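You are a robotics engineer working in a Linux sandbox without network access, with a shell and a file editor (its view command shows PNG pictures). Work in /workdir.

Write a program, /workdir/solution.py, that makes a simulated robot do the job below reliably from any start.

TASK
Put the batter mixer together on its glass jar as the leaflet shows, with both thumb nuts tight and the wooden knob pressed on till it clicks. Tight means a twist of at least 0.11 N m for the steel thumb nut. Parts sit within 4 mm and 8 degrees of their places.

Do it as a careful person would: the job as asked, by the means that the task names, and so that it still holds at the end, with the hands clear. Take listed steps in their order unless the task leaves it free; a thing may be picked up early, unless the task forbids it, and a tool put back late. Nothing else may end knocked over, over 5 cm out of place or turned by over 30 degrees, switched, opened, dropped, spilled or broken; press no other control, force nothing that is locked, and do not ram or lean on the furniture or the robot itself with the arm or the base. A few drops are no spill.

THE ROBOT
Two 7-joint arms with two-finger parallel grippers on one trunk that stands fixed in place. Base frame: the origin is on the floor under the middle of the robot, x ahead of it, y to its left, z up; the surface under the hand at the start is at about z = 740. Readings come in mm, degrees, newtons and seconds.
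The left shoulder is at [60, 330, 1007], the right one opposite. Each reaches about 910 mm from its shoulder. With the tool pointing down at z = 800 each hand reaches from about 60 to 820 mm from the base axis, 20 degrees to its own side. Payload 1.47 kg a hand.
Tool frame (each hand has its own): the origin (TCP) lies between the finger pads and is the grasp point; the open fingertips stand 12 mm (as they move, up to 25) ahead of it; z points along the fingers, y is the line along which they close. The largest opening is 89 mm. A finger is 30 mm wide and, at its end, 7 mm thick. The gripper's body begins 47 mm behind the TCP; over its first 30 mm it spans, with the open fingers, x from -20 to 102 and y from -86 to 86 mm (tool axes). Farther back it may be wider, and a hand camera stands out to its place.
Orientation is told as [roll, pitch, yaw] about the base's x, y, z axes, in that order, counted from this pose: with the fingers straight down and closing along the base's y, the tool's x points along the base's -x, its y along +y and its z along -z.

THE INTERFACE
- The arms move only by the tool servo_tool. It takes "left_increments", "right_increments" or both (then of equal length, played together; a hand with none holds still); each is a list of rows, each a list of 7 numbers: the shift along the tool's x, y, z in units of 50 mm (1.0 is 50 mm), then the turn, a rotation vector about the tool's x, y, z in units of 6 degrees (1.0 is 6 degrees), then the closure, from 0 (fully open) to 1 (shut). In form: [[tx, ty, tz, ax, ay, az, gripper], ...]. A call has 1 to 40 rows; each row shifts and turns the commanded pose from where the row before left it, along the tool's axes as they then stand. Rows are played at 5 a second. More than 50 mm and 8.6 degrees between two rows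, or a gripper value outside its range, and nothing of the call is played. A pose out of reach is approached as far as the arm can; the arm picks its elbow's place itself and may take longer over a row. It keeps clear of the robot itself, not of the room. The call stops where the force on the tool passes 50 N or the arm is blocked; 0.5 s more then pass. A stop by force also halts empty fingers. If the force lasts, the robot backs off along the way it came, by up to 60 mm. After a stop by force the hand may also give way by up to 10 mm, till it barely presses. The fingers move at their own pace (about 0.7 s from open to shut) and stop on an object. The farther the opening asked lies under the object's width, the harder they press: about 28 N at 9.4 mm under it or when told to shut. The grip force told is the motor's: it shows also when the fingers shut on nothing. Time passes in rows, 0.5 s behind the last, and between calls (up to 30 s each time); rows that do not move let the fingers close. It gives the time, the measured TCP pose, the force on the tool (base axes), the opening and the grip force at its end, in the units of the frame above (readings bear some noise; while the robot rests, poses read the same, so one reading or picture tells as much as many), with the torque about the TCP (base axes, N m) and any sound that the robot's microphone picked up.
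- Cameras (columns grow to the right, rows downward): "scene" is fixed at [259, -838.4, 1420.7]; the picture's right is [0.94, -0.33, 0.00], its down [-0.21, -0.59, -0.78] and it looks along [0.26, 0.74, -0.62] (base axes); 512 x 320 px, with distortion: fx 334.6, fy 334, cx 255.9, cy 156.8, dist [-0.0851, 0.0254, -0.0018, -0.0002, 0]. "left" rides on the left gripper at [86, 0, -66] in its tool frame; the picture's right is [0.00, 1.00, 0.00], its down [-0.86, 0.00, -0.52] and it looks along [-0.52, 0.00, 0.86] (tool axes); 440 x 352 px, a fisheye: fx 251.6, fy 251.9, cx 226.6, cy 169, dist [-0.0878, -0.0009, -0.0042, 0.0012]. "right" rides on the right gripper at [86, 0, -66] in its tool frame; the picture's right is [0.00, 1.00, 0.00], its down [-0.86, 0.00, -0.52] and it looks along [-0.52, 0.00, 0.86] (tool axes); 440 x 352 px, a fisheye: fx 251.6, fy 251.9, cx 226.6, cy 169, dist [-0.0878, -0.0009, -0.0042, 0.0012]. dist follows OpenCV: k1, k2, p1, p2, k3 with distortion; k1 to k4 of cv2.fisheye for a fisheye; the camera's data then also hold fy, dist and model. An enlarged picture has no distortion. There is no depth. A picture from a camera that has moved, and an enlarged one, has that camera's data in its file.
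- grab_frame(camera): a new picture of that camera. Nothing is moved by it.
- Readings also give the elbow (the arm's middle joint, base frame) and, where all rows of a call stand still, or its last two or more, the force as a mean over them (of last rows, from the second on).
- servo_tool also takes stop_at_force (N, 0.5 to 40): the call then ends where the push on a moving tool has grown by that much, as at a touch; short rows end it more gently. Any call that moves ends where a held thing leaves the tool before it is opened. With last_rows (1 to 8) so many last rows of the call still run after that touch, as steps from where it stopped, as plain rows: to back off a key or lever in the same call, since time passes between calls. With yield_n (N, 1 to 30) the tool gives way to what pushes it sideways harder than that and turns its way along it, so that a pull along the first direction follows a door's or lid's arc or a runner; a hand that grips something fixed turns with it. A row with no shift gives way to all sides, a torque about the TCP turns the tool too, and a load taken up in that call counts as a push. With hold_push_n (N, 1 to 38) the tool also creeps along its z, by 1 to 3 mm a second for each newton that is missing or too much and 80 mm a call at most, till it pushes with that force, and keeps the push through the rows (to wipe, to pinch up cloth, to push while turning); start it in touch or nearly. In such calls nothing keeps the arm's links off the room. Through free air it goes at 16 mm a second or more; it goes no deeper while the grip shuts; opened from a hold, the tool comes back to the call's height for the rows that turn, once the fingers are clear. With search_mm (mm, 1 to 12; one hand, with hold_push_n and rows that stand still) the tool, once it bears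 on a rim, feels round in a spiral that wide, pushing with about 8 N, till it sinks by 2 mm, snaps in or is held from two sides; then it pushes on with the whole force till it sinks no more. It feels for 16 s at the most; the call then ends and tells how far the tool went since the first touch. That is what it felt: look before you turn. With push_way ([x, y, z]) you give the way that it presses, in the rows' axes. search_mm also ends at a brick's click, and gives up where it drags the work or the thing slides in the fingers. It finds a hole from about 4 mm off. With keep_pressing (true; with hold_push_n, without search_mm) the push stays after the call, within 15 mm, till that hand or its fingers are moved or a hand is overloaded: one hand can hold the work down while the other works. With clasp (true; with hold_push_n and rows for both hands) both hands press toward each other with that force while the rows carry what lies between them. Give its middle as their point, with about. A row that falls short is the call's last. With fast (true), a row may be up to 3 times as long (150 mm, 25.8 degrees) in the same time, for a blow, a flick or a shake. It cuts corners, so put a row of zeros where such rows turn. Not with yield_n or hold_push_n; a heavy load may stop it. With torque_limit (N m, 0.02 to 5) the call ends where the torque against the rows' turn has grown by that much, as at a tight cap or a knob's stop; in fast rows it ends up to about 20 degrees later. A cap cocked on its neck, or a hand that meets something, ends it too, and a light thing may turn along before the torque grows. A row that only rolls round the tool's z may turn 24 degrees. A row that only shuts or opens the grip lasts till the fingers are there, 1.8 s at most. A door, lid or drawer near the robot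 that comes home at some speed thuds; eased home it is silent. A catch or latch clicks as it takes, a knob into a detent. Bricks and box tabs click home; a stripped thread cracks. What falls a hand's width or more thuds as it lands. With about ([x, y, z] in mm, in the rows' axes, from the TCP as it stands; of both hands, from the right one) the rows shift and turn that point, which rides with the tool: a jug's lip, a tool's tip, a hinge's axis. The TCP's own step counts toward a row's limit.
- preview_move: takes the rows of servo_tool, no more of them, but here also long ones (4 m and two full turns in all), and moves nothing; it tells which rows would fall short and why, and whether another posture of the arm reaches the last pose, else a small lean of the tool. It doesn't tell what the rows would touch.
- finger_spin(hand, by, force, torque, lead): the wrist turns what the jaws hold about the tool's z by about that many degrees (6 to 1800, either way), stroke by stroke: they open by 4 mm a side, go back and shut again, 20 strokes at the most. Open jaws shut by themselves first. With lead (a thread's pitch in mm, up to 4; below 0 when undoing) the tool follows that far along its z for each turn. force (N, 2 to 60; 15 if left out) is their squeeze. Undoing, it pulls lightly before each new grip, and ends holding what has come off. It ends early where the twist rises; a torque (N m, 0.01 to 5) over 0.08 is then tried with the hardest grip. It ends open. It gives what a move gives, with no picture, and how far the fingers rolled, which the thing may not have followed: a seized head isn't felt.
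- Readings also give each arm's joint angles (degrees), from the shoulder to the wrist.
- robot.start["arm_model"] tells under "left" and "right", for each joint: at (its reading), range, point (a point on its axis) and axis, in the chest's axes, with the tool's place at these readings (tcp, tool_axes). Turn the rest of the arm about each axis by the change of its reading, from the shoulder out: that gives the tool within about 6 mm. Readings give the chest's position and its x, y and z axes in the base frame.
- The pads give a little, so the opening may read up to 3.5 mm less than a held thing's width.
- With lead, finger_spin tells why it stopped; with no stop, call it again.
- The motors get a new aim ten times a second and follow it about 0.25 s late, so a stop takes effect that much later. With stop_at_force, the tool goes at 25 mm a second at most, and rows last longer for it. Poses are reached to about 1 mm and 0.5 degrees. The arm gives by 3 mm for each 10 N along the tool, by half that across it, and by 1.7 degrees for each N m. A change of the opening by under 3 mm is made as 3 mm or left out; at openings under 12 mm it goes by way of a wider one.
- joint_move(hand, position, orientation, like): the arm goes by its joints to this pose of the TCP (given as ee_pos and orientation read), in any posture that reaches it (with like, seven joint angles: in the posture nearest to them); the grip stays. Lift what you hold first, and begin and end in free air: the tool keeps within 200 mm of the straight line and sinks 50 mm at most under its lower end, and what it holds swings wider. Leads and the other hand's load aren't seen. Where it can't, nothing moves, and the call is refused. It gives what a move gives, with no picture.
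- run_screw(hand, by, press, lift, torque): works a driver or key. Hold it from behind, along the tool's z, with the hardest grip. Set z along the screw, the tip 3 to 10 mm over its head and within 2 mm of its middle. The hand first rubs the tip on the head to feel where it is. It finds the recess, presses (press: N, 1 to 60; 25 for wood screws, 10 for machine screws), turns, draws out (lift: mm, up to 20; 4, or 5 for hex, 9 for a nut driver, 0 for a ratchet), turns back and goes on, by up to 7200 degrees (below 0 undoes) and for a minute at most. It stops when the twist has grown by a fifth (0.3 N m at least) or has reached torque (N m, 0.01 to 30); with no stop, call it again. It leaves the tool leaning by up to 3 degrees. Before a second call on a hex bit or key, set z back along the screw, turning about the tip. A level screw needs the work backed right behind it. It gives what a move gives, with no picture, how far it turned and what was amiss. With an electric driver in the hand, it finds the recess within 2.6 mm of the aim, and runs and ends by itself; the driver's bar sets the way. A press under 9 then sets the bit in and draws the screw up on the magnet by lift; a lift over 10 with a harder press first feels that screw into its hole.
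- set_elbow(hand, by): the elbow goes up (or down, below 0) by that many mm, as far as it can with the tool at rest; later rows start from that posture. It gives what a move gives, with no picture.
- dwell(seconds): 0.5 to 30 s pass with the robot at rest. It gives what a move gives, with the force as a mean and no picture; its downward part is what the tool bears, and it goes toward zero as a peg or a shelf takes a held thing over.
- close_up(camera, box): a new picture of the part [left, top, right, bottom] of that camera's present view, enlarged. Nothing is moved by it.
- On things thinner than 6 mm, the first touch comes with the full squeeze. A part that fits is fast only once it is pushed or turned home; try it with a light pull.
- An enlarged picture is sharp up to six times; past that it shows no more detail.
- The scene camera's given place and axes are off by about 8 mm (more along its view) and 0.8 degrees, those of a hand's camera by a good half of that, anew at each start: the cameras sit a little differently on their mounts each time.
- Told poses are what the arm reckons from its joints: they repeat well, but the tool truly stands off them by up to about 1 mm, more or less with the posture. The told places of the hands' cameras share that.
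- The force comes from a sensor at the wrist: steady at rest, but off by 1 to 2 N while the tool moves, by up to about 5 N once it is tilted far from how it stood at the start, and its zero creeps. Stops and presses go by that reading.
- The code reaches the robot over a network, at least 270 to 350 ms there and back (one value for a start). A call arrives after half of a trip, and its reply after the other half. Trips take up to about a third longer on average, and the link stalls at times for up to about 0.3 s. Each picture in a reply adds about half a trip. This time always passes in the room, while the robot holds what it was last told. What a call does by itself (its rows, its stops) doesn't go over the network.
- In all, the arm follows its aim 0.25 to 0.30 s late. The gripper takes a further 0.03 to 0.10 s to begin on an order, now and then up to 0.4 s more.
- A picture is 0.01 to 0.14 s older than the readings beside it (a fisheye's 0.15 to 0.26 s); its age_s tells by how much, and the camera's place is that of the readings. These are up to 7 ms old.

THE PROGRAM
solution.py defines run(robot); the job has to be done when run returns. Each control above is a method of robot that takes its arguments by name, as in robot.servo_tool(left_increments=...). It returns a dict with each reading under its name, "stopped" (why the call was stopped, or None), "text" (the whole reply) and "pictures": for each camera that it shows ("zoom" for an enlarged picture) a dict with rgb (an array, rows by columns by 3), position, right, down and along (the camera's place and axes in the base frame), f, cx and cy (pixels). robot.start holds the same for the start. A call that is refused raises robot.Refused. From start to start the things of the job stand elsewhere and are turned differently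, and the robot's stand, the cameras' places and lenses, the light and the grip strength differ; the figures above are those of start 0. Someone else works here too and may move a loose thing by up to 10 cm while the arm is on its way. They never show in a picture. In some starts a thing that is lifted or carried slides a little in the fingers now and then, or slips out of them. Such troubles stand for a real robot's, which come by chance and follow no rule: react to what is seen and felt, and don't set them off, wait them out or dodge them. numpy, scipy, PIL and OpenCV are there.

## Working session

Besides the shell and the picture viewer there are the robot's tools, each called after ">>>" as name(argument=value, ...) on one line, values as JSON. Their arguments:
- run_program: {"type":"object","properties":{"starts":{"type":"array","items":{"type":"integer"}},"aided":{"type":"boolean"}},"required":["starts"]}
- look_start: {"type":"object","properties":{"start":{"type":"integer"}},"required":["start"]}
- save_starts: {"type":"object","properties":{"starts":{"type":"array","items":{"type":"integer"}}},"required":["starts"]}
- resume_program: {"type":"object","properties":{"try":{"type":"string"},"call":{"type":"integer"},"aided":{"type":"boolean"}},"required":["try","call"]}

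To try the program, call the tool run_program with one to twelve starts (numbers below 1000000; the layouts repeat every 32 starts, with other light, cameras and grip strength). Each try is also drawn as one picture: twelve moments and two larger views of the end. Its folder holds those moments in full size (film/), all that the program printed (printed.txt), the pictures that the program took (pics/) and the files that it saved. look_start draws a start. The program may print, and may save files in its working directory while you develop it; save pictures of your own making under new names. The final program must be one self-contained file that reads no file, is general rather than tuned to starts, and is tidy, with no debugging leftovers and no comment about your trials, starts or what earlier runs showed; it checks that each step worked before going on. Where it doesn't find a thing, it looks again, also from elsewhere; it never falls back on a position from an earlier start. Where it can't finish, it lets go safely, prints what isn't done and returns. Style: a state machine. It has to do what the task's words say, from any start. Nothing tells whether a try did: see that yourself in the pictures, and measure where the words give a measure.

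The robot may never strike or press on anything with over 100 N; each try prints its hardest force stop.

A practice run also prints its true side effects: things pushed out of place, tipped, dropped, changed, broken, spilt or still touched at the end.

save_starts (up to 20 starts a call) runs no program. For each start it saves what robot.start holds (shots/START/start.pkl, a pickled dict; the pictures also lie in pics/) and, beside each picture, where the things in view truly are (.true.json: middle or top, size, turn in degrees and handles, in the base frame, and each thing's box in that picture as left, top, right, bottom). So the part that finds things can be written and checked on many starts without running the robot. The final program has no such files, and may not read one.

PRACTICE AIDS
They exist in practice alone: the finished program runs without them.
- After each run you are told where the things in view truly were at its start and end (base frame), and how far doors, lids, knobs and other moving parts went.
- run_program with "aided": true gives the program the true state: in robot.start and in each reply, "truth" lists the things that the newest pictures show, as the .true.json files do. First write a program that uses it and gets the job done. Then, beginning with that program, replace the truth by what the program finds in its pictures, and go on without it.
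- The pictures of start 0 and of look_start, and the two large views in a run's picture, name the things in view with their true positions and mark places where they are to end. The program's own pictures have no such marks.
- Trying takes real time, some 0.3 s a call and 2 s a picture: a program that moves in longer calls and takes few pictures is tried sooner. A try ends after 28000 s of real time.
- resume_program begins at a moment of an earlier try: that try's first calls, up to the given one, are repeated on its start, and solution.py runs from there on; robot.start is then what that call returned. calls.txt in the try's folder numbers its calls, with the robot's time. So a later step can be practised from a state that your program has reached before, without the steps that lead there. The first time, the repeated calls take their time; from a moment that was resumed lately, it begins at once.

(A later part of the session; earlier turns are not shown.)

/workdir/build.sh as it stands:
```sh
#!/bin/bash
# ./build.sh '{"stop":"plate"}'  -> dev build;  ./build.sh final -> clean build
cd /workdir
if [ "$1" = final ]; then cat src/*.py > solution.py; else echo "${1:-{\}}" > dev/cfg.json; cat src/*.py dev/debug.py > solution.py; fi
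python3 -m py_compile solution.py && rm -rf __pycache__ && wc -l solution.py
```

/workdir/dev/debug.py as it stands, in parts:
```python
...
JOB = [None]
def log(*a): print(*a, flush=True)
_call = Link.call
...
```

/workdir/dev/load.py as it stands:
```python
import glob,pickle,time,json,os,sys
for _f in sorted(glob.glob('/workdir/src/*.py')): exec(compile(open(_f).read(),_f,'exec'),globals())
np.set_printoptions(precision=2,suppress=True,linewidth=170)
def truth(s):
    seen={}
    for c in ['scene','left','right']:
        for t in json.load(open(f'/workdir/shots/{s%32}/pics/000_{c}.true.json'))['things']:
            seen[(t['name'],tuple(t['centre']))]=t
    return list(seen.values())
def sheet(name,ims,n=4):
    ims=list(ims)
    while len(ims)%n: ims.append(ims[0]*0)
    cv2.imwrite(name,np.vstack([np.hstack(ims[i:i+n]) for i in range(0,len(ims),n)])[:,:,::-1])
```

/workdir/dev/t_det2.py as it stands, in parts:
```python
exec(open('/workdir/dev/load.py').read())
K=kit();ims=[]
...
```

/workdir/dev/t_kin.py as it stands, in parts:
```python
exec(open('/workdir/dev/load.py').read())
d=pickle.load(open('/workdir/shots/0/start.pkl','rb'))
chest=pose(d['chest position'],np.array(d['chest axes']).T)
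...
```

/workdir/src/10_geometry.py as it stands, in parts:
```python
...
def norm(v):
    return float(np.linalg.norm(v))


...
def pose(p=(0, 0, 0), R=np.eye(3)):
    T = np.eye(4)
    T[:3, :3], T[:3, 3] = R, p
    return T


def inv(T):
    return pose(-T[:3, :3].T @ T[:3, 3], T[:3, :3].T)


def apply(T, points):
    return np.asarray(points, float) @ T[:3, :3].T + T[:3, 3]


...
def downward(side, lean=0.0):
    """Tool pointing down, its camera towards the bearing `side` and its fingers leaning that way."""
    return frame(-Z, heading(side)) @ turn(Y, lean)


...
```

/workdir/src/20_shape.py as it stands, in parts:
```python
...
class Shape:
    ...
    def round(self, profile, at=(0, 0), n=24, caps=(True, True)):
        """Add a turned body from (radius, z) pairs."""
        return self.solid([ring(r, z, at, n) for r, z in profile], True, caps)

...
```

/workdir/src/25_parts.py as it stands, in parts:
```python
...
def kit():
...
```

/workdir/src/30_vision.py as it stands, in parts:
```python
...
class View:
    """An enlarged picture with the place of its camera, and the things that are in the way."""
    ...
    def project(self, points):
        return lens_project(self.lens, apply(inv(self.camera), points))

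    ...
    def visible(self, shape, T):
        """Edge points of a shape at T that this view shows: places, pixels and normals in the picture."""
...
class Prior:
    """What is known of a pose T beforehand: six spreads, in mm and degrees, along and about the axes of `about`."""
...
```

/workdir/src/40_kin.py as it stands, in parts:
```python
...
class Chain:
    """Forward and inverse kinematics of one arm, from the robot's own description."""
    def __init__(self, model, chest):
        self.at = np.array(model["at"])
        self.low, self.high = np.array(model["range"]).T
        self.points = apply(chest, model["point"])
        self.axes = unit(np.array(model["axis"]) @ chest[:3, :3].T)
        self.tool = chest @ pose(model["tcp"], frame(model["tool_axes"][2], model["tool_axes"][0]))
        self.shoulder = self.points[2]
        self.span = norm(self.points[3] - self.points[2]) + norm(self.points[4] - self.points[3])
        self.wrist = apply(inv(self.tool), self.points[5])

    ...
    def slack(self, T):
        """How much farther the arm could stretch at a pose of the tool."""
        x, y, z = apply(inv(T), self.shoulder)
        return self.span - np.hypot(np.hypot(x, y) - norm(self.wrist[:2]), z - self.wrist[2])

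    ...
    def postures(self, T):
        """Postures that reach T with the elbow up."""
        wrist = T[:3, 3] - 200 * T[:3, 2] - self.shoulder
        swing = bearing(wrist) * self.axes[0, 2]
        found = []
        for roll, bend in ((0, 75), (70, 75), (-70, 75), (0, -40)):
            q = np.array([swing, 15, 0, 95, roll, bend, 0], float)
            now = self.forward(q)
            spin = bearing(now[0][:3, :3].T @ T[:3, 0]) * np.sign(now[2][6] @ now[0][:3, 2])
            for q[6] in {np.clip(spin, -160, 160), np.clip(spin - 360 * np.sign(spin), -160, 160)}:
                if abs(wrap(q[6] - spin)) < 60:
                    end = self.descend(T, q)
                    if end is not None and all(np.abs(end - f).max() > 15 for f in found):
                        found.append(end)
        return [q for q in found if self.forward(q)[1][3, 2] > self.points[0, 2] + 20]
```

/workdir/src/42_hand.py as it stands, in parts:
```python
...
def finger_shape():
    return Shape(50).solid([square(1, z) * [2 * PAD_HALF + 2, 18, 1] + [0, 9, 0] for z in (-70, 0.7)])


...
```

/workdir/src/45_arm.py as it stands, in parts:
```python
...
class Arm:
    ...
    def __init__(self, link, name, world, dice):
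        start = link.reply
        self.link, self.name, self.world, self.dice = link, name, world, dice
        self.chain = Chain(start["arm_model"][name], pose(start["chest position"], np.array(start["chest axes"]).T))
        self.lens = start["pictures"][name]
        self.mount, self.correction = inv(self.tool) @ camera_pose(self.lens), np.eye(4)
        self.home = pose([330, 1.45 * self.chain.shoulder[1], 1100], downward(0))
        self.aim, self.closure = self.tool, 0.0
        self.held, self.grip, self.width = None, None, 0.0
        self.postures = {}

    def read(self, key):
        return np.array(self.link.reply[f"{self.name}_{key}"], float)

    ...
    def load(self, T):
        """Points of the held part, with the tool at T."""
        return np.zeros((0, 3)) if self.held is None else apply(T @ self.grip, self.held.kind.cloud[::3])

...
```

```bash
cd /workdir && python3 - <<'EOF'
p='/workdir/src/40_kin.py';s=open(p).read()
s=s.replace("self.shoulder = self.points[2]","self.shoulder = self.points[1]").replace("norm(self.points[3] - self.points[2]) +","norm(self.points[3] - self.shoulder) +").replace("self.points[0, 2] + 20]","self.shoulder[2] + 20]")
open(p,'w').write(s)
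exec(open('/workdir/dev/load.py').read())
s=pickle.load(open('/workdir/shots/0/start.pkl','rb'))
for h in('left','right'):
    m=s['arm_model'][h];c=Chain(m,pose(s['chest position'],np.array(s['chest axes']).T));print(c.shoulder,c.span,c.wrist)
    for x in(600,700,750,770,780): T=pose([x,c.shoulder[1],780],downward(0));t=time.time();q=c.postures(T);print(x,c.slack(T),q,time.time()-t)
EOF
./build.sh '{"stop":"plate","troubles":2}'
```

```text
[  59.77  329.92 1006.9 ] 648.8213929441124 [  61.76   44.22 -246.78]
600 184.12226502496765 [array([  2.88,  28.34,  -3.02, 111.81,   2.24,  39.9 ,  -1.52]), array([ -21.7 ,   67.02,   52.48,   63.32,  129.42,  -70.97, -153.14]), array([  21.92,   67.19,  -52.98,   63.42, -128.93,  -71.14,  152.91])] 0.011045694351196289
700 84.19761901517177 [array([ 1.5 , 45.51, -1.98, 82.18,  1.79, 52.34, -1.  ])] 0.023710012435913086
750 34.226103843876786 [array([ 0.97, 57.6 , -1.69, 60.48,  1.62, 61.94, -0.72])] 0.023533105850219727
770 14.236241287083885 [array([ 0.69, 64.87, -1.52, 47.22,  1.49, 67.91, -0.54])] 0.022855520248413086
780 4.241074160441713 [array([ 0.5 , 70.79, -1.44, 36.36,  1.43, 72.85, -0.41])] 0.023450613021850586
[  60.03 -330.08 1006.9 ] 648.8179296078397 [  56.89  -50.34 -246.83]
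600 184.38747500676232 [array([  2.85,  28.3 ,  -3.04, 111.9 ,   2.24,  39.87,  -1.52]), array([  21.94,   67.14,  -52.99,   63.58, -128.93,  -71.09,  152.85]), array([ -21.77,   66.96,   52.47,   63.47,  129.44,  -70.91, -153.08])] 0.010448694229125977
700 84.46331260542138 [array([ 1.47, 45.45, -1.99, 82.31,  1.79, 52.28, -1.  ])] 0.023595809936523438
750 34.491976210616144 [array([ 0.95, 57.51, -1.7 , 60.67,  1.62, 61.86, -0.71])] 0.02320551872253418
770 14.502176743710493 [array([ 0.67, 64.74, -1.53, 47.49,  1.5 , 67.79, -0.54])] 0.022652149200439453
780 4.507039595358833 [array([ 0.48, 70.54, -1.45, 36.84,  1.43, 72.63, -0.41])] 0.022865772247314453
1912 solution.py
```

>>> run_program(starts=[0])

```text
start 0: the program ran to its end; ended at 276 s after 124 calls; force stops 0; side effects: mixer beater0 is still touched; picture: runs/010_start0/film.png
truly, at the start (base frame, mm): wire beater middle [600.0, 112.0, 771.0], turned -89.0 degrees; wire beater middle [661.0, 49.0, 771.0], turned -81.0 degrees; cream gear plate middle [454.0, 204.0, 775.0], turned 150.0 degrees; small brass gear middle [629.0, -327.0, 758.0], turned 141.0 degrees; small brass gear middle [610.0, -276.0, 758.0], turned 177.0 degrees; large red gear middle [580.0, -392.0, 779.0], turned -116.0 degrees; green bridge middle [570.0, -280.0, 764.0], turned -90.0 degrees; green crank middle [396.0, 2.0, 767.0], turned -178.0 degrees; steel thumb nut middle [548.0, -495.0, 759.0], turned 65.0 degrees; steel thumb nut middle [684.0, -435.0, 759.0], turned -1.0 degrees; wooden crank knob middle [488.0, -345.0, 764.0], turned 107.0 degrees; glass mixer jar middle [565.0, -80.0, 807.0], turned -90.0 degrees; oak parts board middle [545.0, -80.0, 754.0], turned -90.0 degrees
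truly, at the end (base frame, mm): wire beater middle [548.0, -53.0, 937.0], turned -1.0 degrees; wire beater middle [661.0, 49.0, 771.0], turned -81.0 degrees; cream gear plate middle [454.0, 204.0, 775.0], turned 150.0 degrees; small brass gear middle [629.0, -327.0, 758.0], turned 141.0 degrees; small brass gear middle [610.0, -276.0, 758.0], turned 177.0 degrees; large red gear middle [580.0, -392.0, 779.0], turned -116.0 degrees; green bridge middle [570.0, -280.0, 764.0], turned -90.0 degrees; green crank middle [396.0, 2.0, 767.0], turned -178.0 degrees; steel thumb nut middle [548.0, -495.0, 759.0], turned 65.0 degrees; steel thumb nut middle [684.0, -435.0, 759.0], turned -1.0 degrees; wooden crank knob middle [488.0, -345.0, 764.0], turned 107.0 degrees; glass mixer jar middle [565.0, -80.0, 807.0], turned -90.0 degrees; oak parts board middle [545.0, -80.0, 754.0], turned -90.0 degrees; leaflet middle [904.0, -97.0, 873.0], turned -84.0 degrees
78.43  760.56] tilt 0.4 yaw 90.1
  calibrated 8 [-1.75  2.68 -3.59] [ 0.1  -0.    0.16] [ 569.45 -280.98  759.68] stray 0.32 a=0.90
== #73 t=165 real=148 beater 1: choose
== #73 t=165 real=148 beater 1: find
  fit17 find l beater a=0.49 core [600.15 110.12 770.42] tilt 106.1 yaw 0.9
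  fit18 find l stand a=0.59 core [655.21  88.45 762.9 ] tilt 0.1 yaw 1.6
  fit19 find l stand a=0.66 core [655.12 173.37 763.05] tilt 0.3 yaw 1.9
== #82 t=182 real=167 beater 1: plan
  plan left cost 3.3 gcost 0.0 tilt 1 side 0 pitch 105 g [-5.45  0.   43.54] room 10.7 0.8s
== #82 t=182 real=170 beater 1: pick
  fit20 take l beater a=0.48 core [599.46 110.35 770.83] tilt 105.8 yaw 0.6 d [-0.69  0.22  0.41] r [-0.07  0.34 -0.07]
   #89 servo_tool left {'stop_at_force': 6} pos [616.8 111.  781.9] F [-0.5  0.   0. ] M [ 0.01 -0.07  0.01] gap 54.0 stop=None []
  fit21 check_grip l beater a=0.40 core [599.74 110.11 815.6 ] tilt 106.0 yaw 1.2 d [ 0.05 -0.06  0.2 ] r [0.33 0.16 0.47]
!!  ['pick', 'check_grip'] the beater does not sit in the jaws as it should
beater 1: the beater does not sit in the jaws as it should
== #92 t=209 real=194 beater 1: choose
== #92 t=209 real=194 beater 1: hand_over
  fit22 check_grip l beater a=0.45 core [506.66  72.08 888.64] tilt 50.7 yaw -90.3 d [ 0.83 -0.46  0.62] r [0.56 0.64 0.96]
  fit23 take r beater a=0.51 core [505.89  71.46 889.33] tilt 50.5 yaw -90.2 d [-0.77 -0.63  0.69] r [-0.24 -0.42 -0.41]
   #101 servo_tool right {'stop_at_force': 6} pos [503.8  14.2 927.7] F [ 1.  -1.4  1. ] M [0.01 0.1  0.14] gap 24.0 stop=None []
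  fit24 check_grip r beater a=0.51 core [504.96  71.56 889.3 ] tilt 50.5 yaw -89.6 d [-0.01 -0.7  -0.14] r [ 0.33  0.06 -0.46]
== #106 t=242 real=235 beater 1: fit
  fit25 inspect r jar a=0.65 core [564.56 -80.82 764.22] tilt 0.1 yaw -90.0 d [-2.18 -2.44  0.22] r [ 0.08  0.05 -0.  ]
  fit26 check_grip r beater a=0.39 core [547.83 -55.15 936.95] tilt 0.6 yaw -90.5 d [-0.24 -0.61 -0.01] r [ 0.19 -0.33  0.6 ]
!!  ['fit', 'check_grip'] the beater does not sit in the jaws as it should
beater 1: the beater does not sit in the jaws as it should
== #114 t=260 real=260 beater 1: choose
== #114 t=260 real=260 beater 1: fit
  fit27 inspect r jar a=0.64 core [564.5  -80.64 764.11] tilt 0.2 yaw -90.0 d [-0.19 -0.07 -0.1 ] r [-0.04  0.12  0.  ]
  fit28 check_grip r beater a=0.39 core [547.97 -54.25 936.92] tilt 0.1 yaw -90.3 d [ 0.05 -0.31  0.03] r [0.06 0.19 0.32]
!!  ['fit', 'check_grip'] the beater does not sit in the jaws as it should
```

```bash
cd /workdir && sed -i "s/^def log(\*a): print(\*a, flush=True)/LOG = open('log.txt', 'w')\ndef log(*a): print(*a, file=LOG, flush=True)/" dev/debug.py && cat > dev/fits.py <<'EOF'
import sys,cv2,numpy as np,glob
run=sorted(glob.glob(f'/workdir/runs/{sys.argv[1]}*'))[-1];ims=[]
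for n in sys.argv[2:]:
    im=cv2.imread(f'{run}/fit/{int(n):03d}.jpg')
    for i in range(im.shape[1]//440):
        t=im[:,440*i:440*i+440].copy();cv2.putText(t,n,(4,18),0,.6,(255,255,255),2);ims.append(t)
w=min(4,len(ims))
while len(ims)%w: ims.append(ims[0]*0)
cv2.imwrite('/workdir/dev/m.png',np.vstack([np.hstack(ims[i:i+w]) for i in range(0,len(ims),w)]))
EOF
python3 dev/fits.py 010 17 20 21 22 23 24 26 25; head -30 runs/010_start0/printed.txt | cut -c1-220; tail -5 runs/010_start0/calls.txt | cut -c1-200; wc -l src/*
```

```text
== #0 t=0 real=0 beater 1: survey
   #3 joint_move left {'hand': 'left'} pos [ 311.   448.4 1098.3] F [ 0.  -0.4  0.1] M [ 0.06 -0.01  0.01] gap 88.8 stop=None []
  stock plate 456,203; red gear 579,-395; bridge 571,-283; crank 397,1; brass gear 627,-327; brass gear 608,-278; beater 603,113; beater 666,48; thumb nut 686,-438; thumb nut 549,-497; stand 657,89; stand 659,173; knob 4
== #33 t=58 real=59 beater 1: calibrate
  fit1 calibrate l plate a=0.74 core [453.33 201.77 761.6 ] tilt 0.6 yaw 150.5
   #38 joint_move left {'hand': 'left'} pos [381.4  70.8 941.1] F [-0.9 -0.9  1. ] M [-0.05 -0.03 -0.06] gap 88.8 stop=None []
  fit2 calibrate l plate a=0.74 core [455.53 203.44 761.71] tilt 0.7 yaw 150.5
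  fit3 calibrate l plate a=0.78 core [455.38 201.51 761.47] tilt 0.7 yaw 150.4
   #44 joint_move left {'hand': 'left'} pos [372.2 204.7 972.8] F [-0.3 -0.1  0. ] M [ 0.02 -0.04  0.  ] gap 88.8 stop=None []
  fit4 calibrate l plate a=0.75 core [454.53 202.94 761.12] tilt 0.8 yaw 150.5
   #47 joint_move left {'hand': 'left'} pos [506.5 293.6 941.3] F [2.7 0.7 0.1] M [ 0.04  0.13 -0.26] gap 88.8 stop=None []
  fit5 calibrate l plate a=0.74 core [453.14 201.91 761.79] tilt 0.8 yaw 150.5
  fit6 calibrate l plate a=0.69 core [453.29 202.51 760.71] tilt 0.7 yaw 150.5
  fit7 calibrate l plate a=0.80 core [453.54 202.4  761.08] tilt 0.8 yaw 150.5
  fit8 calibrate l plate a=0.71 core [454.97 201.74 761.03] tilt 0.6 yaw 150.6
  calibrated 8 [-0.71 -2.97 -2.03] [-0.67  0.01  0.28] [454.18 202.27 757.24] stray 0.32 a=0.76
  fit9 calibrate r bridge a=0.86 core [ 569.3  -282.95  759.21] tilt 2.0 yaw 90.1
  fit10 calibrate r bridge a=0.89 core [ 567.7  -283.84  763.38] tilt 0.5 yaw 90.1
  fit11 calibrate r bridge a=0.90 core [ 568.85 -279.27  758.63] tilt 0.5 yaw 90.4
   #64 joint_move right {'hand': 'right'} pos [ 500.6 -241.5  963.9] F [ 0.1  0.2 -0.1] M [-0.03  0.01  0.  ] gap 88.8 stop=None []
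  fit12 calibrate r bridge a=0.90 core [ 570.66 -279.64  758.93] tilt 0.4 yaw 89.9
  fit13 calibrate r bridge a=0.89 core [ 571.17 -277.13  761.71] tilt 0.4 yaw 90.1
  fit14 calibrate r bridge a=0.84 core [ 569.18 -282.92  757.76] tilt 1.6 yaw 90.6
  fit15 calibrate r bridge a=0.88 core [ 571.34 -280.03  760.12] tilt 0.2 yaw 90.1
  fit16 calibrate r bridge a=0.89 core [ 570.04 -278.43  760.56] tilt 0.4 yaw 90.1
  calibrated 8 [-1.75  2.68 -3.59] [ 0.1  -0.    0.16] [ 569.45 -280.98  759.68] stray 0.32 a=0.90
== #73 t=165 real=148 beater 1: choose
== #73 t=165 real=148 beater 1: find
  fit17 find l beater a=0.49 core [600.15 110.12 770.42] tilt 106.1 yaw 0.9
  fit18 find l stand a=0.59 core [655.21  88.45 762.9 ] tilt 0.1 yaw 1.6
120 269.5 s close_up
121 271.3 s servo_tool
122 274.0 s servo_tool
123 275.6 s servo_tool
124 276.0 s close_up
   10 src/00_head.py
   83 src/10_geometry.py
  106 src/20_shape.py
  147 src/25_parts.py
  275 src/30_vision.py
  160 src/35_survey.py
   72 src/40_kin.py
   51 src/42_hand.py
  106 src/43_world.py
  224 src/45_arm.py
  133 src/60_grasp.py
  442 src/70_job.py
 1809 total
```

View /workdir/dev/m.png

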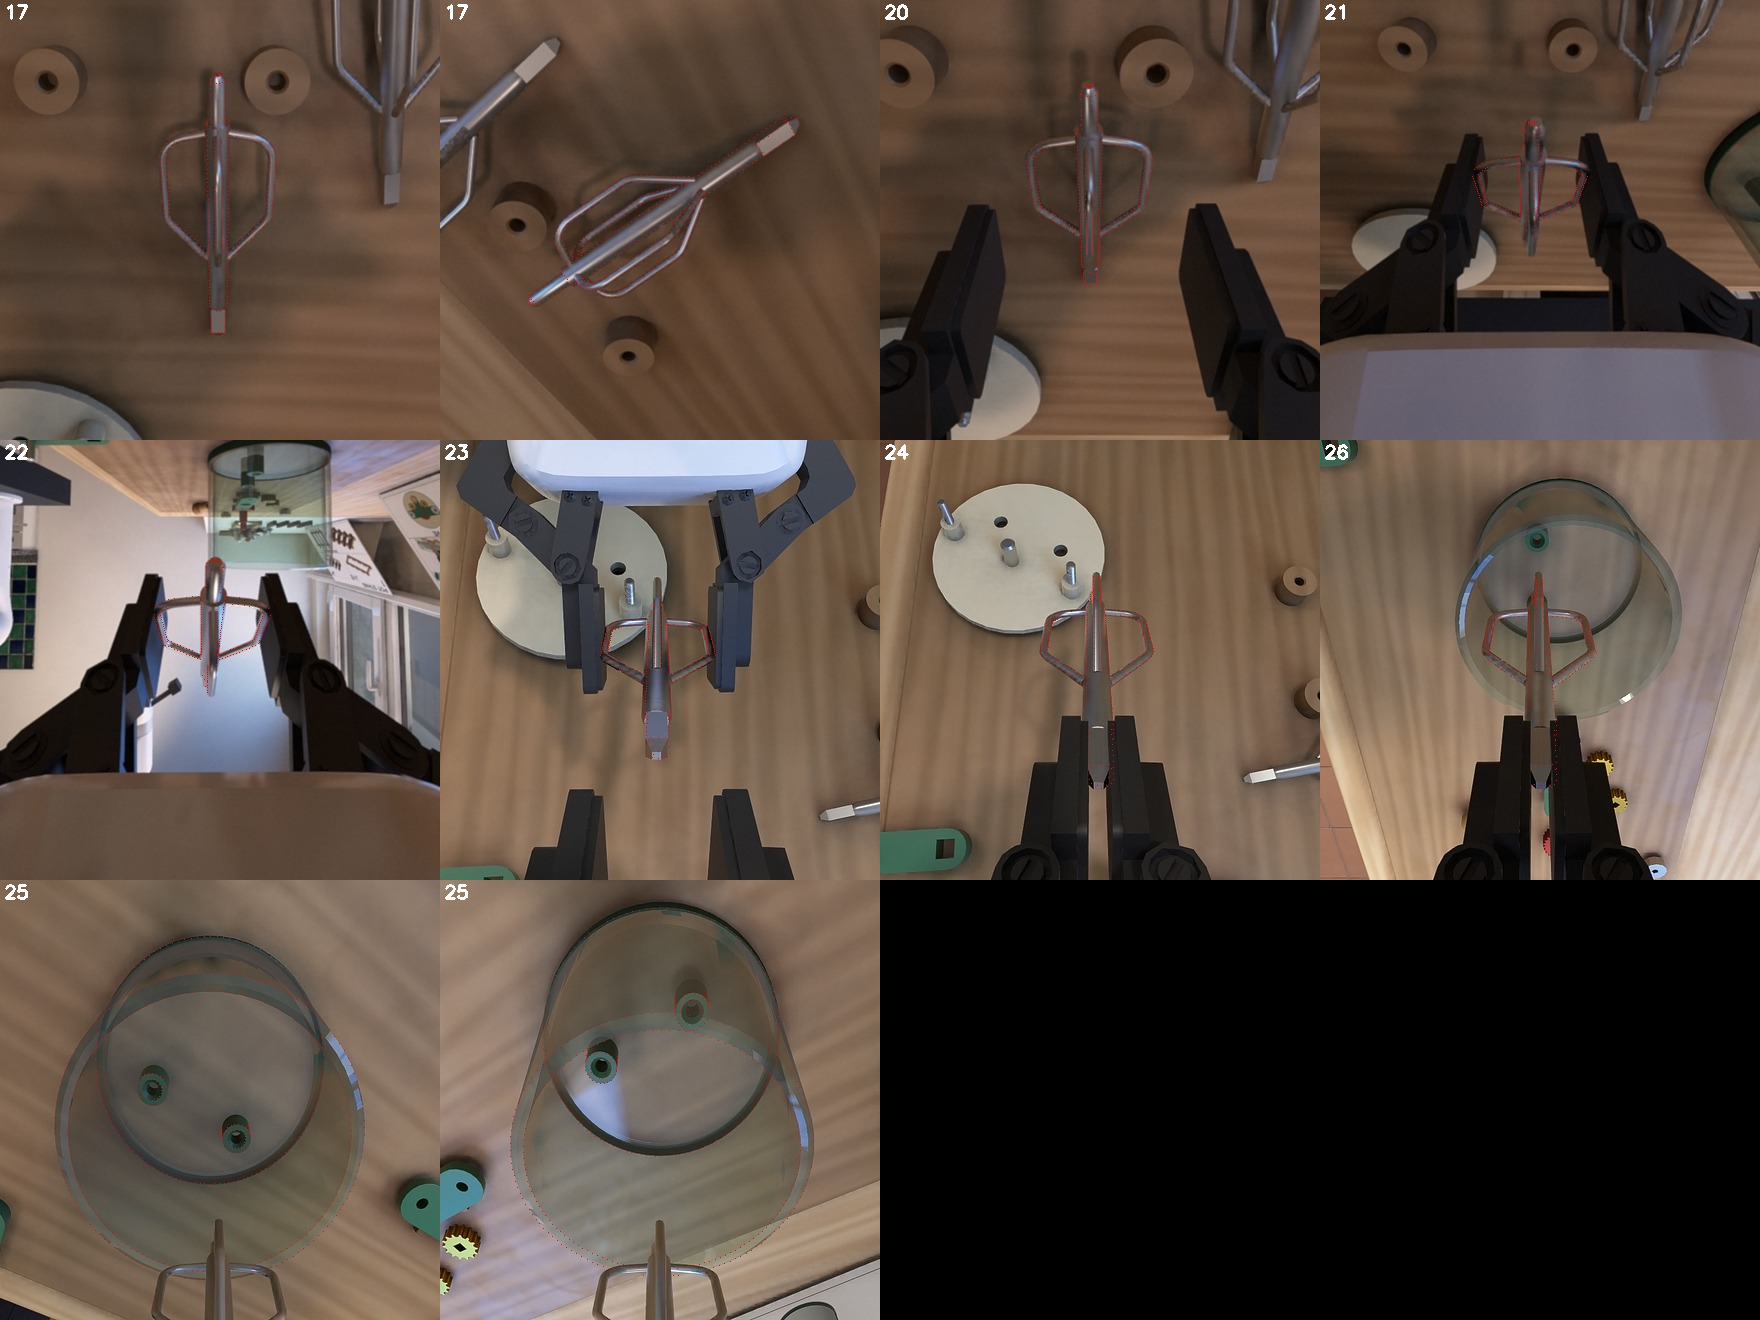

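```bash
cd /workdir && cat >> dev/load.py <<'EOF'
def mkview(name,pic,told,cam,scr):
    p=dict(pic);p['rgb']=cv2.imdecode(p['rgb'],1);p.update(position=told[:3,3],right=told[:3,0],down=told[:3,1],along=told[:3,2])
    return View(p,name,inv(told)@cam,[(kit()[n].shape if n in kit() else finger_shape(),at) for n,at in scr])
def loadfit(run,n):
    run=sorted(glob.glob(f'/workdir/runs/{run}*'))[-1]
    f,who,V,kind,x,a,k,score,T=pickle.load(open(f'{run}/fit/{n:03d}.pkl','rb'))
    return [mkview(*v) for v in V],kit()[kind],(Prior(*x) if isinstance(x,tuple) else x),a,score,T
def dots(v,shape,T,z=2,col=(255,0,0),im=None):
    im=cv2.resize(v.rgb,None,fx=z,fy=z,interpolation=cv2.INTER_CUBIC) if im is None else im
    for u in v.visible(shape,T)[1]: cv2.circle(im,tuple(np.round((u+.5)*z-.5).astype(int)),1,col,-1)
    return im
EOF
cat > dev/t1.py <<'EOF'
exec(open('/workdir/dev/load.py').read())
ims=[]
for n,fi in((24,(2,3)),(21,(0,1))):
    V,k,pr,a,sc,T=loadfit('010',n);v=V[0]
    im=cv2.resize(v.rgb,None,fx=2,fy=2,interpolation=cv2.INTER_CUBIC)
    im=np.clip(255*(im/255.)**.6,0,255).astype(np.uint8)
    fs=[at for s,at in v.screens if s is finger_shape()]
    for i in fi:
        for p in itertools.product((-15,15),(-.6,6.4),(0,-38)):
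            cv2.circle(im,tuple(np.round((v.project(apply(fs[i],p))+.5)*2-.5).astype(int)),2,(0,255,0),-1)
    ims.append(dots(v,k.shape,T,im=im))
    print(norm(fs[fi[0]][:3,3]-fs[fi[1]][:3,3])-1.2)
sheet('dev/m.png',ims,2)
EOF
python3 dev/t1.py
```

```text
6.0000000000000275
43.50000000000001
```

View /workdir/dev/m.png

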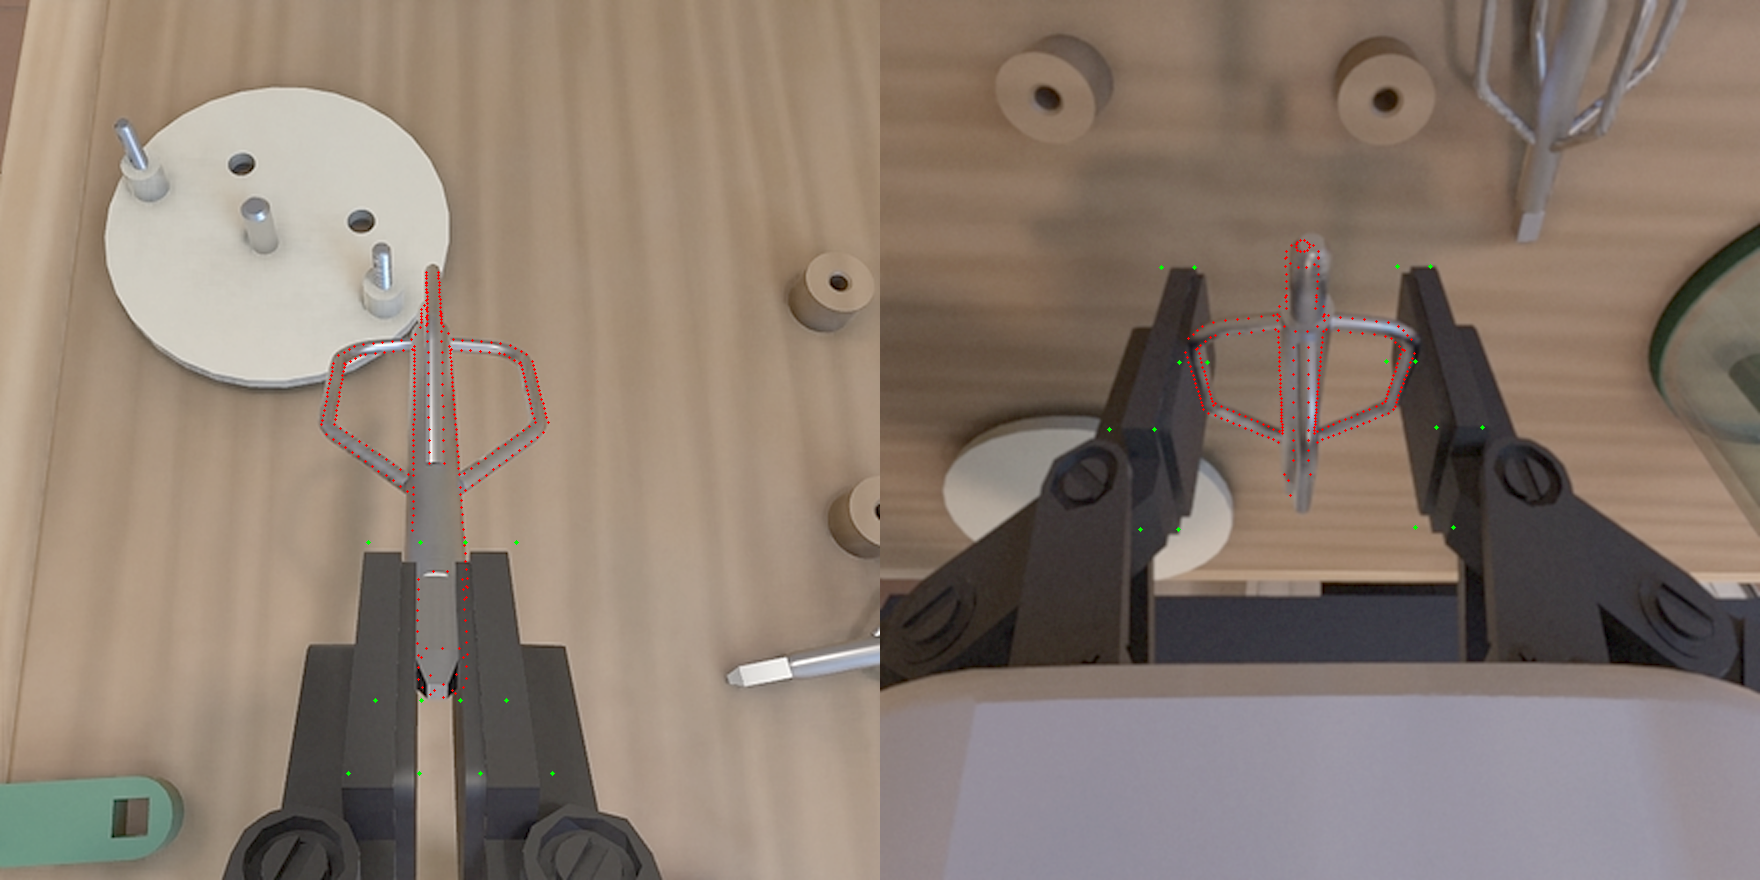

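```bash
cd /workdir && ls && wc -l src/*.py && cat build.sh
```

```text
build.sh
dev
pics
runs
shots
solution.py
src
start0
   10 src/00_head.py
   83 src/10_geometry.py
  106 src/20_shape.py
  147 src/25_parts.py
  275 src/30_vision.py
  160 src/35_survey.py
   72 src/40_kin.py
   51 src/42_hand.py
  106 src/43_world.py
  224 src/45_arm.py
  133 src/60_grasp.py
  442 src/70_job.py
 1809 total
#!/bin/bash
# ./build.sh '{"stop":"plate"}'  -> dev build;  ./build.sh final -> clean build
cd /workdir
if [ "$1" = final ]; then cat src/*.py > solution.py; else echo "${1:-{\}}" > dev/cfg.json; cat src/*.py dev/debug.py > solution.py; fi
python3 -m py_compile solution.py && rm -rf __pycache__ && wc -l solution.py
```

```bash
cd /workdir && cat src/00_head.py src/10_geometry.py src/20_shape.py
```

```text
import collections
import functools
import itertools

import cv2
import numpy as np
from scipy.spatial import cKDTree
from scipy.spatial.transform import Rotation


# ---------------------------------------------------------------- geometry

X, Y, Z = np.eye(3)


def unit(v):
    v = np.asarray(v, float)
    return v / (np.linalg.norm(v, axis=-1, keepdims=True) + 1e-12)


def norm(v):
    return float(np.linalg.norm(v))


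def turn(axis, degrees):
    """Rotation matrix about an axis."""
    return cv2.Rodrigues(unit(axis) * np.radians(degrees))[0]


def rotvec(R):
    """Rotation vector of a matrix, in degrees."""
    return Rotation.from_matrix(R).as_rotvec(degrees=True)


def pose(p=(0, 0, 0), R=np.eye(3)):
    T = np.eye(4)
    T[:3, :3], T[:3, 3] = R, p
    return T


def inv(T):
    return pose(-T[:3, :3].T @ T[:3, 3], T[:3, :3].T)


def apply(T, points):
    return np.asarray(points, float) @ T[:3, :3].T + T[:3, 3]


def shifted(T, by):
    return pose(T[:3, 3] + by, T[:3, :3])


def frame(z, x=X):
    """Rotation with this z axis and its x axis as near to x as can be."""
    z = unit(z)
    y = np.cross(z, x)
    y = unit(y if norm(y) > 1e-6 else np.cross(z, np.roll(x, 1)))
    return np.column_stack([np.cross(y, z), y, z])


def heading(degrees):
    return np.array([np.cos(np.radians(degrees)), np.sin(np.radians(degrees)), 0.0])


def bearing(v):
    return float(np.degrees(np.arctan2(v[1], v[0])))


def angle(a, b):
    return float(np.degrees(np.arccos(np.clip(unit(a) @ unit(b), -1, 1))))


def wrap(degrees, period=360.0):
    return (degrees + period / 2) % period - period / 2


def downward(side, lean=0.0):
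    """Tool pointing down, its camera towards the bearing `side` and its fingers leaning that way."""
    return frame(-Z, heading(side)) @ turn(Y, lean)


def turn_between(A, B):
    """Degrees by which two poses are turned against each other."""
    return float(np.degrees(np.arccos(np.clip(((A[:3, :3] * B[:3, :3]).sum() - 1) / 2, -1, 1))))


def between(A, B, count):
    """Poses in equal steps along the straight way from A, ending with B."""
    shift, spin = B[:3, 3] - A[:3, 3], rotvec(A[:3, :3].T @ B[:3, :3])
    return [pose(A[:3, 3] + share * shift, A[:3, :3] @ turn(spin, share * norm(spin)))
            for share in np.arange(1, count + 1) / count]


# ---------------------------------------------------------------- shapes

def ring(radius, z, at=(0, 0), n=40, phase=0.0):
    a = np.radians(phase) + np.arange(n) * 2 * np.pi / n
    return np.column_stack([at[0] + radius * np.cos(a), at[1] + radius * np.sin(a), np.full(n, float(z))])


def square(side, z, at=(0, 0)):
    return ring(side / 2 ** 0.5, z, at, 4, 45)


def slot(x0, x1, radius, z):
    """Outline of a bar along x with round ends."""
    a = np.radians(np.linspace(-90, 90, 13))
    end = np.column_stack([radius * np.cos(a), radius * np.sin(a), np.zeros(13)])
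    return np.vstack([end + [x1, 0, z], -end + [x0, 0, z]])


def teeth(count, root, tip, root_width, tip_width, z, phase=0.0):
    foot = (root ** 2 - root_width ** 2 / 4) ** 0.5
    tooth = np.array([[foot, -root_width / 2, z], [tip, -tip_width / 2, z],
                      [tip, tip_width / 2, z], [foot, root_width / 2, z]])
    return np.vstack([tooth @ turn(Z, phase + 360 * i / count).T for i in range(count)])


class Shape:
    """A rigid thing as triangles, which hide, and points on the edges that a camera may see.

    Each edge point has the edge's direction and the normals of the two faces that meet there.
    A sharp edge shows whenever one of them faces the camera, any other only as an outline.
    """

    def __init__(self, step):
        self.step = step
        self.triangles = np.zeros((0, 3, 3))
        self.edges = np.zeros((0, 4, 3))
        self.sharp = np.zeros(0, bool)

    def middle(self):
        return self.edges[:, 0].mean(0)

    def _edges(self, starts, ends, normals, others, sharp):
        for a, b, n, m, s in zip(starts, ends, normals, others, np.broadcast_to(sharp, len(starts))):
            count = max(1, round(norm(b - a) / self.step))
            rows = [[a + (b - a) * (i + 0.5) / count, unit(b - a), n, m] for i in range(count)]
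            self.edges = np.concatenate([self.edges, rows])
            self.sharp = np.r_[self.sharp, [s] * count]

    def solid(self, rings, smooth=False, caps=(True, True)):
        """Add the body spanned by these rings; a cap that is False is buried in another body."""
        rings = np.array(rings)
        ahead = np.roll(rings, -1, axis=1)
        axis = unit(np.cross(rings[0], ahead[0]).sum(0))
        sides = unit(np.cross(ahead[:-1] - rings[:-1], rings[1:] - rings[:-1]))
        faces = [np.broadcast_to(-axis, rings[0].shape), *sides, np.broadcast_to(axis, rings[0].shape)]
        for i in range(len(rings)):
            if (i > 0 or caps[0]) and (i < len(rings) - 1 or caps[1]):
                self._edges(rings[i], ahead[i], faces[i], faces[i + 1], (faces[i] * faces[i + 1]).sum(1) < 0.93)
        for i, side in enumerate(sides):
            self._edges(rings[i], rings[i + 1], side, np.roll(side, 1, axis=0), not smooth)
            self._faces(rings[i], ahead[i], ahead[i + 1])
            self._faces(rings[i], ahead[i + 1], rings[i + 1])
        self._faces(ahead[0], rings[0], rings[0].mean(0))
        self._faces(rings[-1], ahead[-1], rings[-1].mean(0))
        return self

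    def _faces(self, *corners):
        self.triangles = np.concatenate([self.triangles, np.stack(np.broadcast_arrays(*corners), axis=1)])

    def round(self, profile, at=(0, 0), n=24, caps=(True, True)):
        """Add a turned body from (radius, z) pairs."""
        return self.solid([ring(r, z, at, n) for r, z in profile], True, caps)

    def wire(self, path, radius):
        for a, b in zip(path[:-1], path[1:]):
            T = pose(a, frame(b - a))
            self.solid([apply(T, ring(radius, z, n=8)) for z in (0, norm(b - a))], True, (False, False))
        return self

    def hole(self, outline, normal=Z):
        """Add the mouth of a hole in a flat face."""
        normals = np.broadcast_to(normal, outline.shape)
        self._edges(outline, np.roll(outline, -1, axis=0), normals, normals, True)
        return self

    def outline(self, eye):
        """Indices of the edge points that face an eye, given in the shape's frame."""
        look = unit(eye - self.edges[:, 0])
        a, b = (look * self.edges[:, 2]).sum(1), (look * self.edges[:, 3]).sum(1)
        shown = np.where(self.sharp, np.maximum(a, b) > 0.02, a * b < 0)
        return np.flatnonzero(shown & (np.abs((look * self.edges[:, 1]).sum(1)) < 0.95))

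    def hides(self, eye, points):
        """Which points, given in the shape's frame, lie behind it as seen from the eye."""
        a, b, c = (self.triangles - eye).transpose(1, 0, 2)
        normal = np.cross(b - a, c - a)
        depth = (normal * a).sum(1)
        front = depth < 0
        a, b, c, normal, depth = a[front], b[front], c[front], normal[front], depth[front]
        rays = points - eye
        inside = (rays @ np.cross(a, b).T <= 0) & (rays @ np.cross(b, c).T <= 0) & (rays @ np.cross(c, a).T <= 0)
        short = rays - 0.6 * unit(rays)
        return (inside & (short @ normal.T < depth)).any(1)
```

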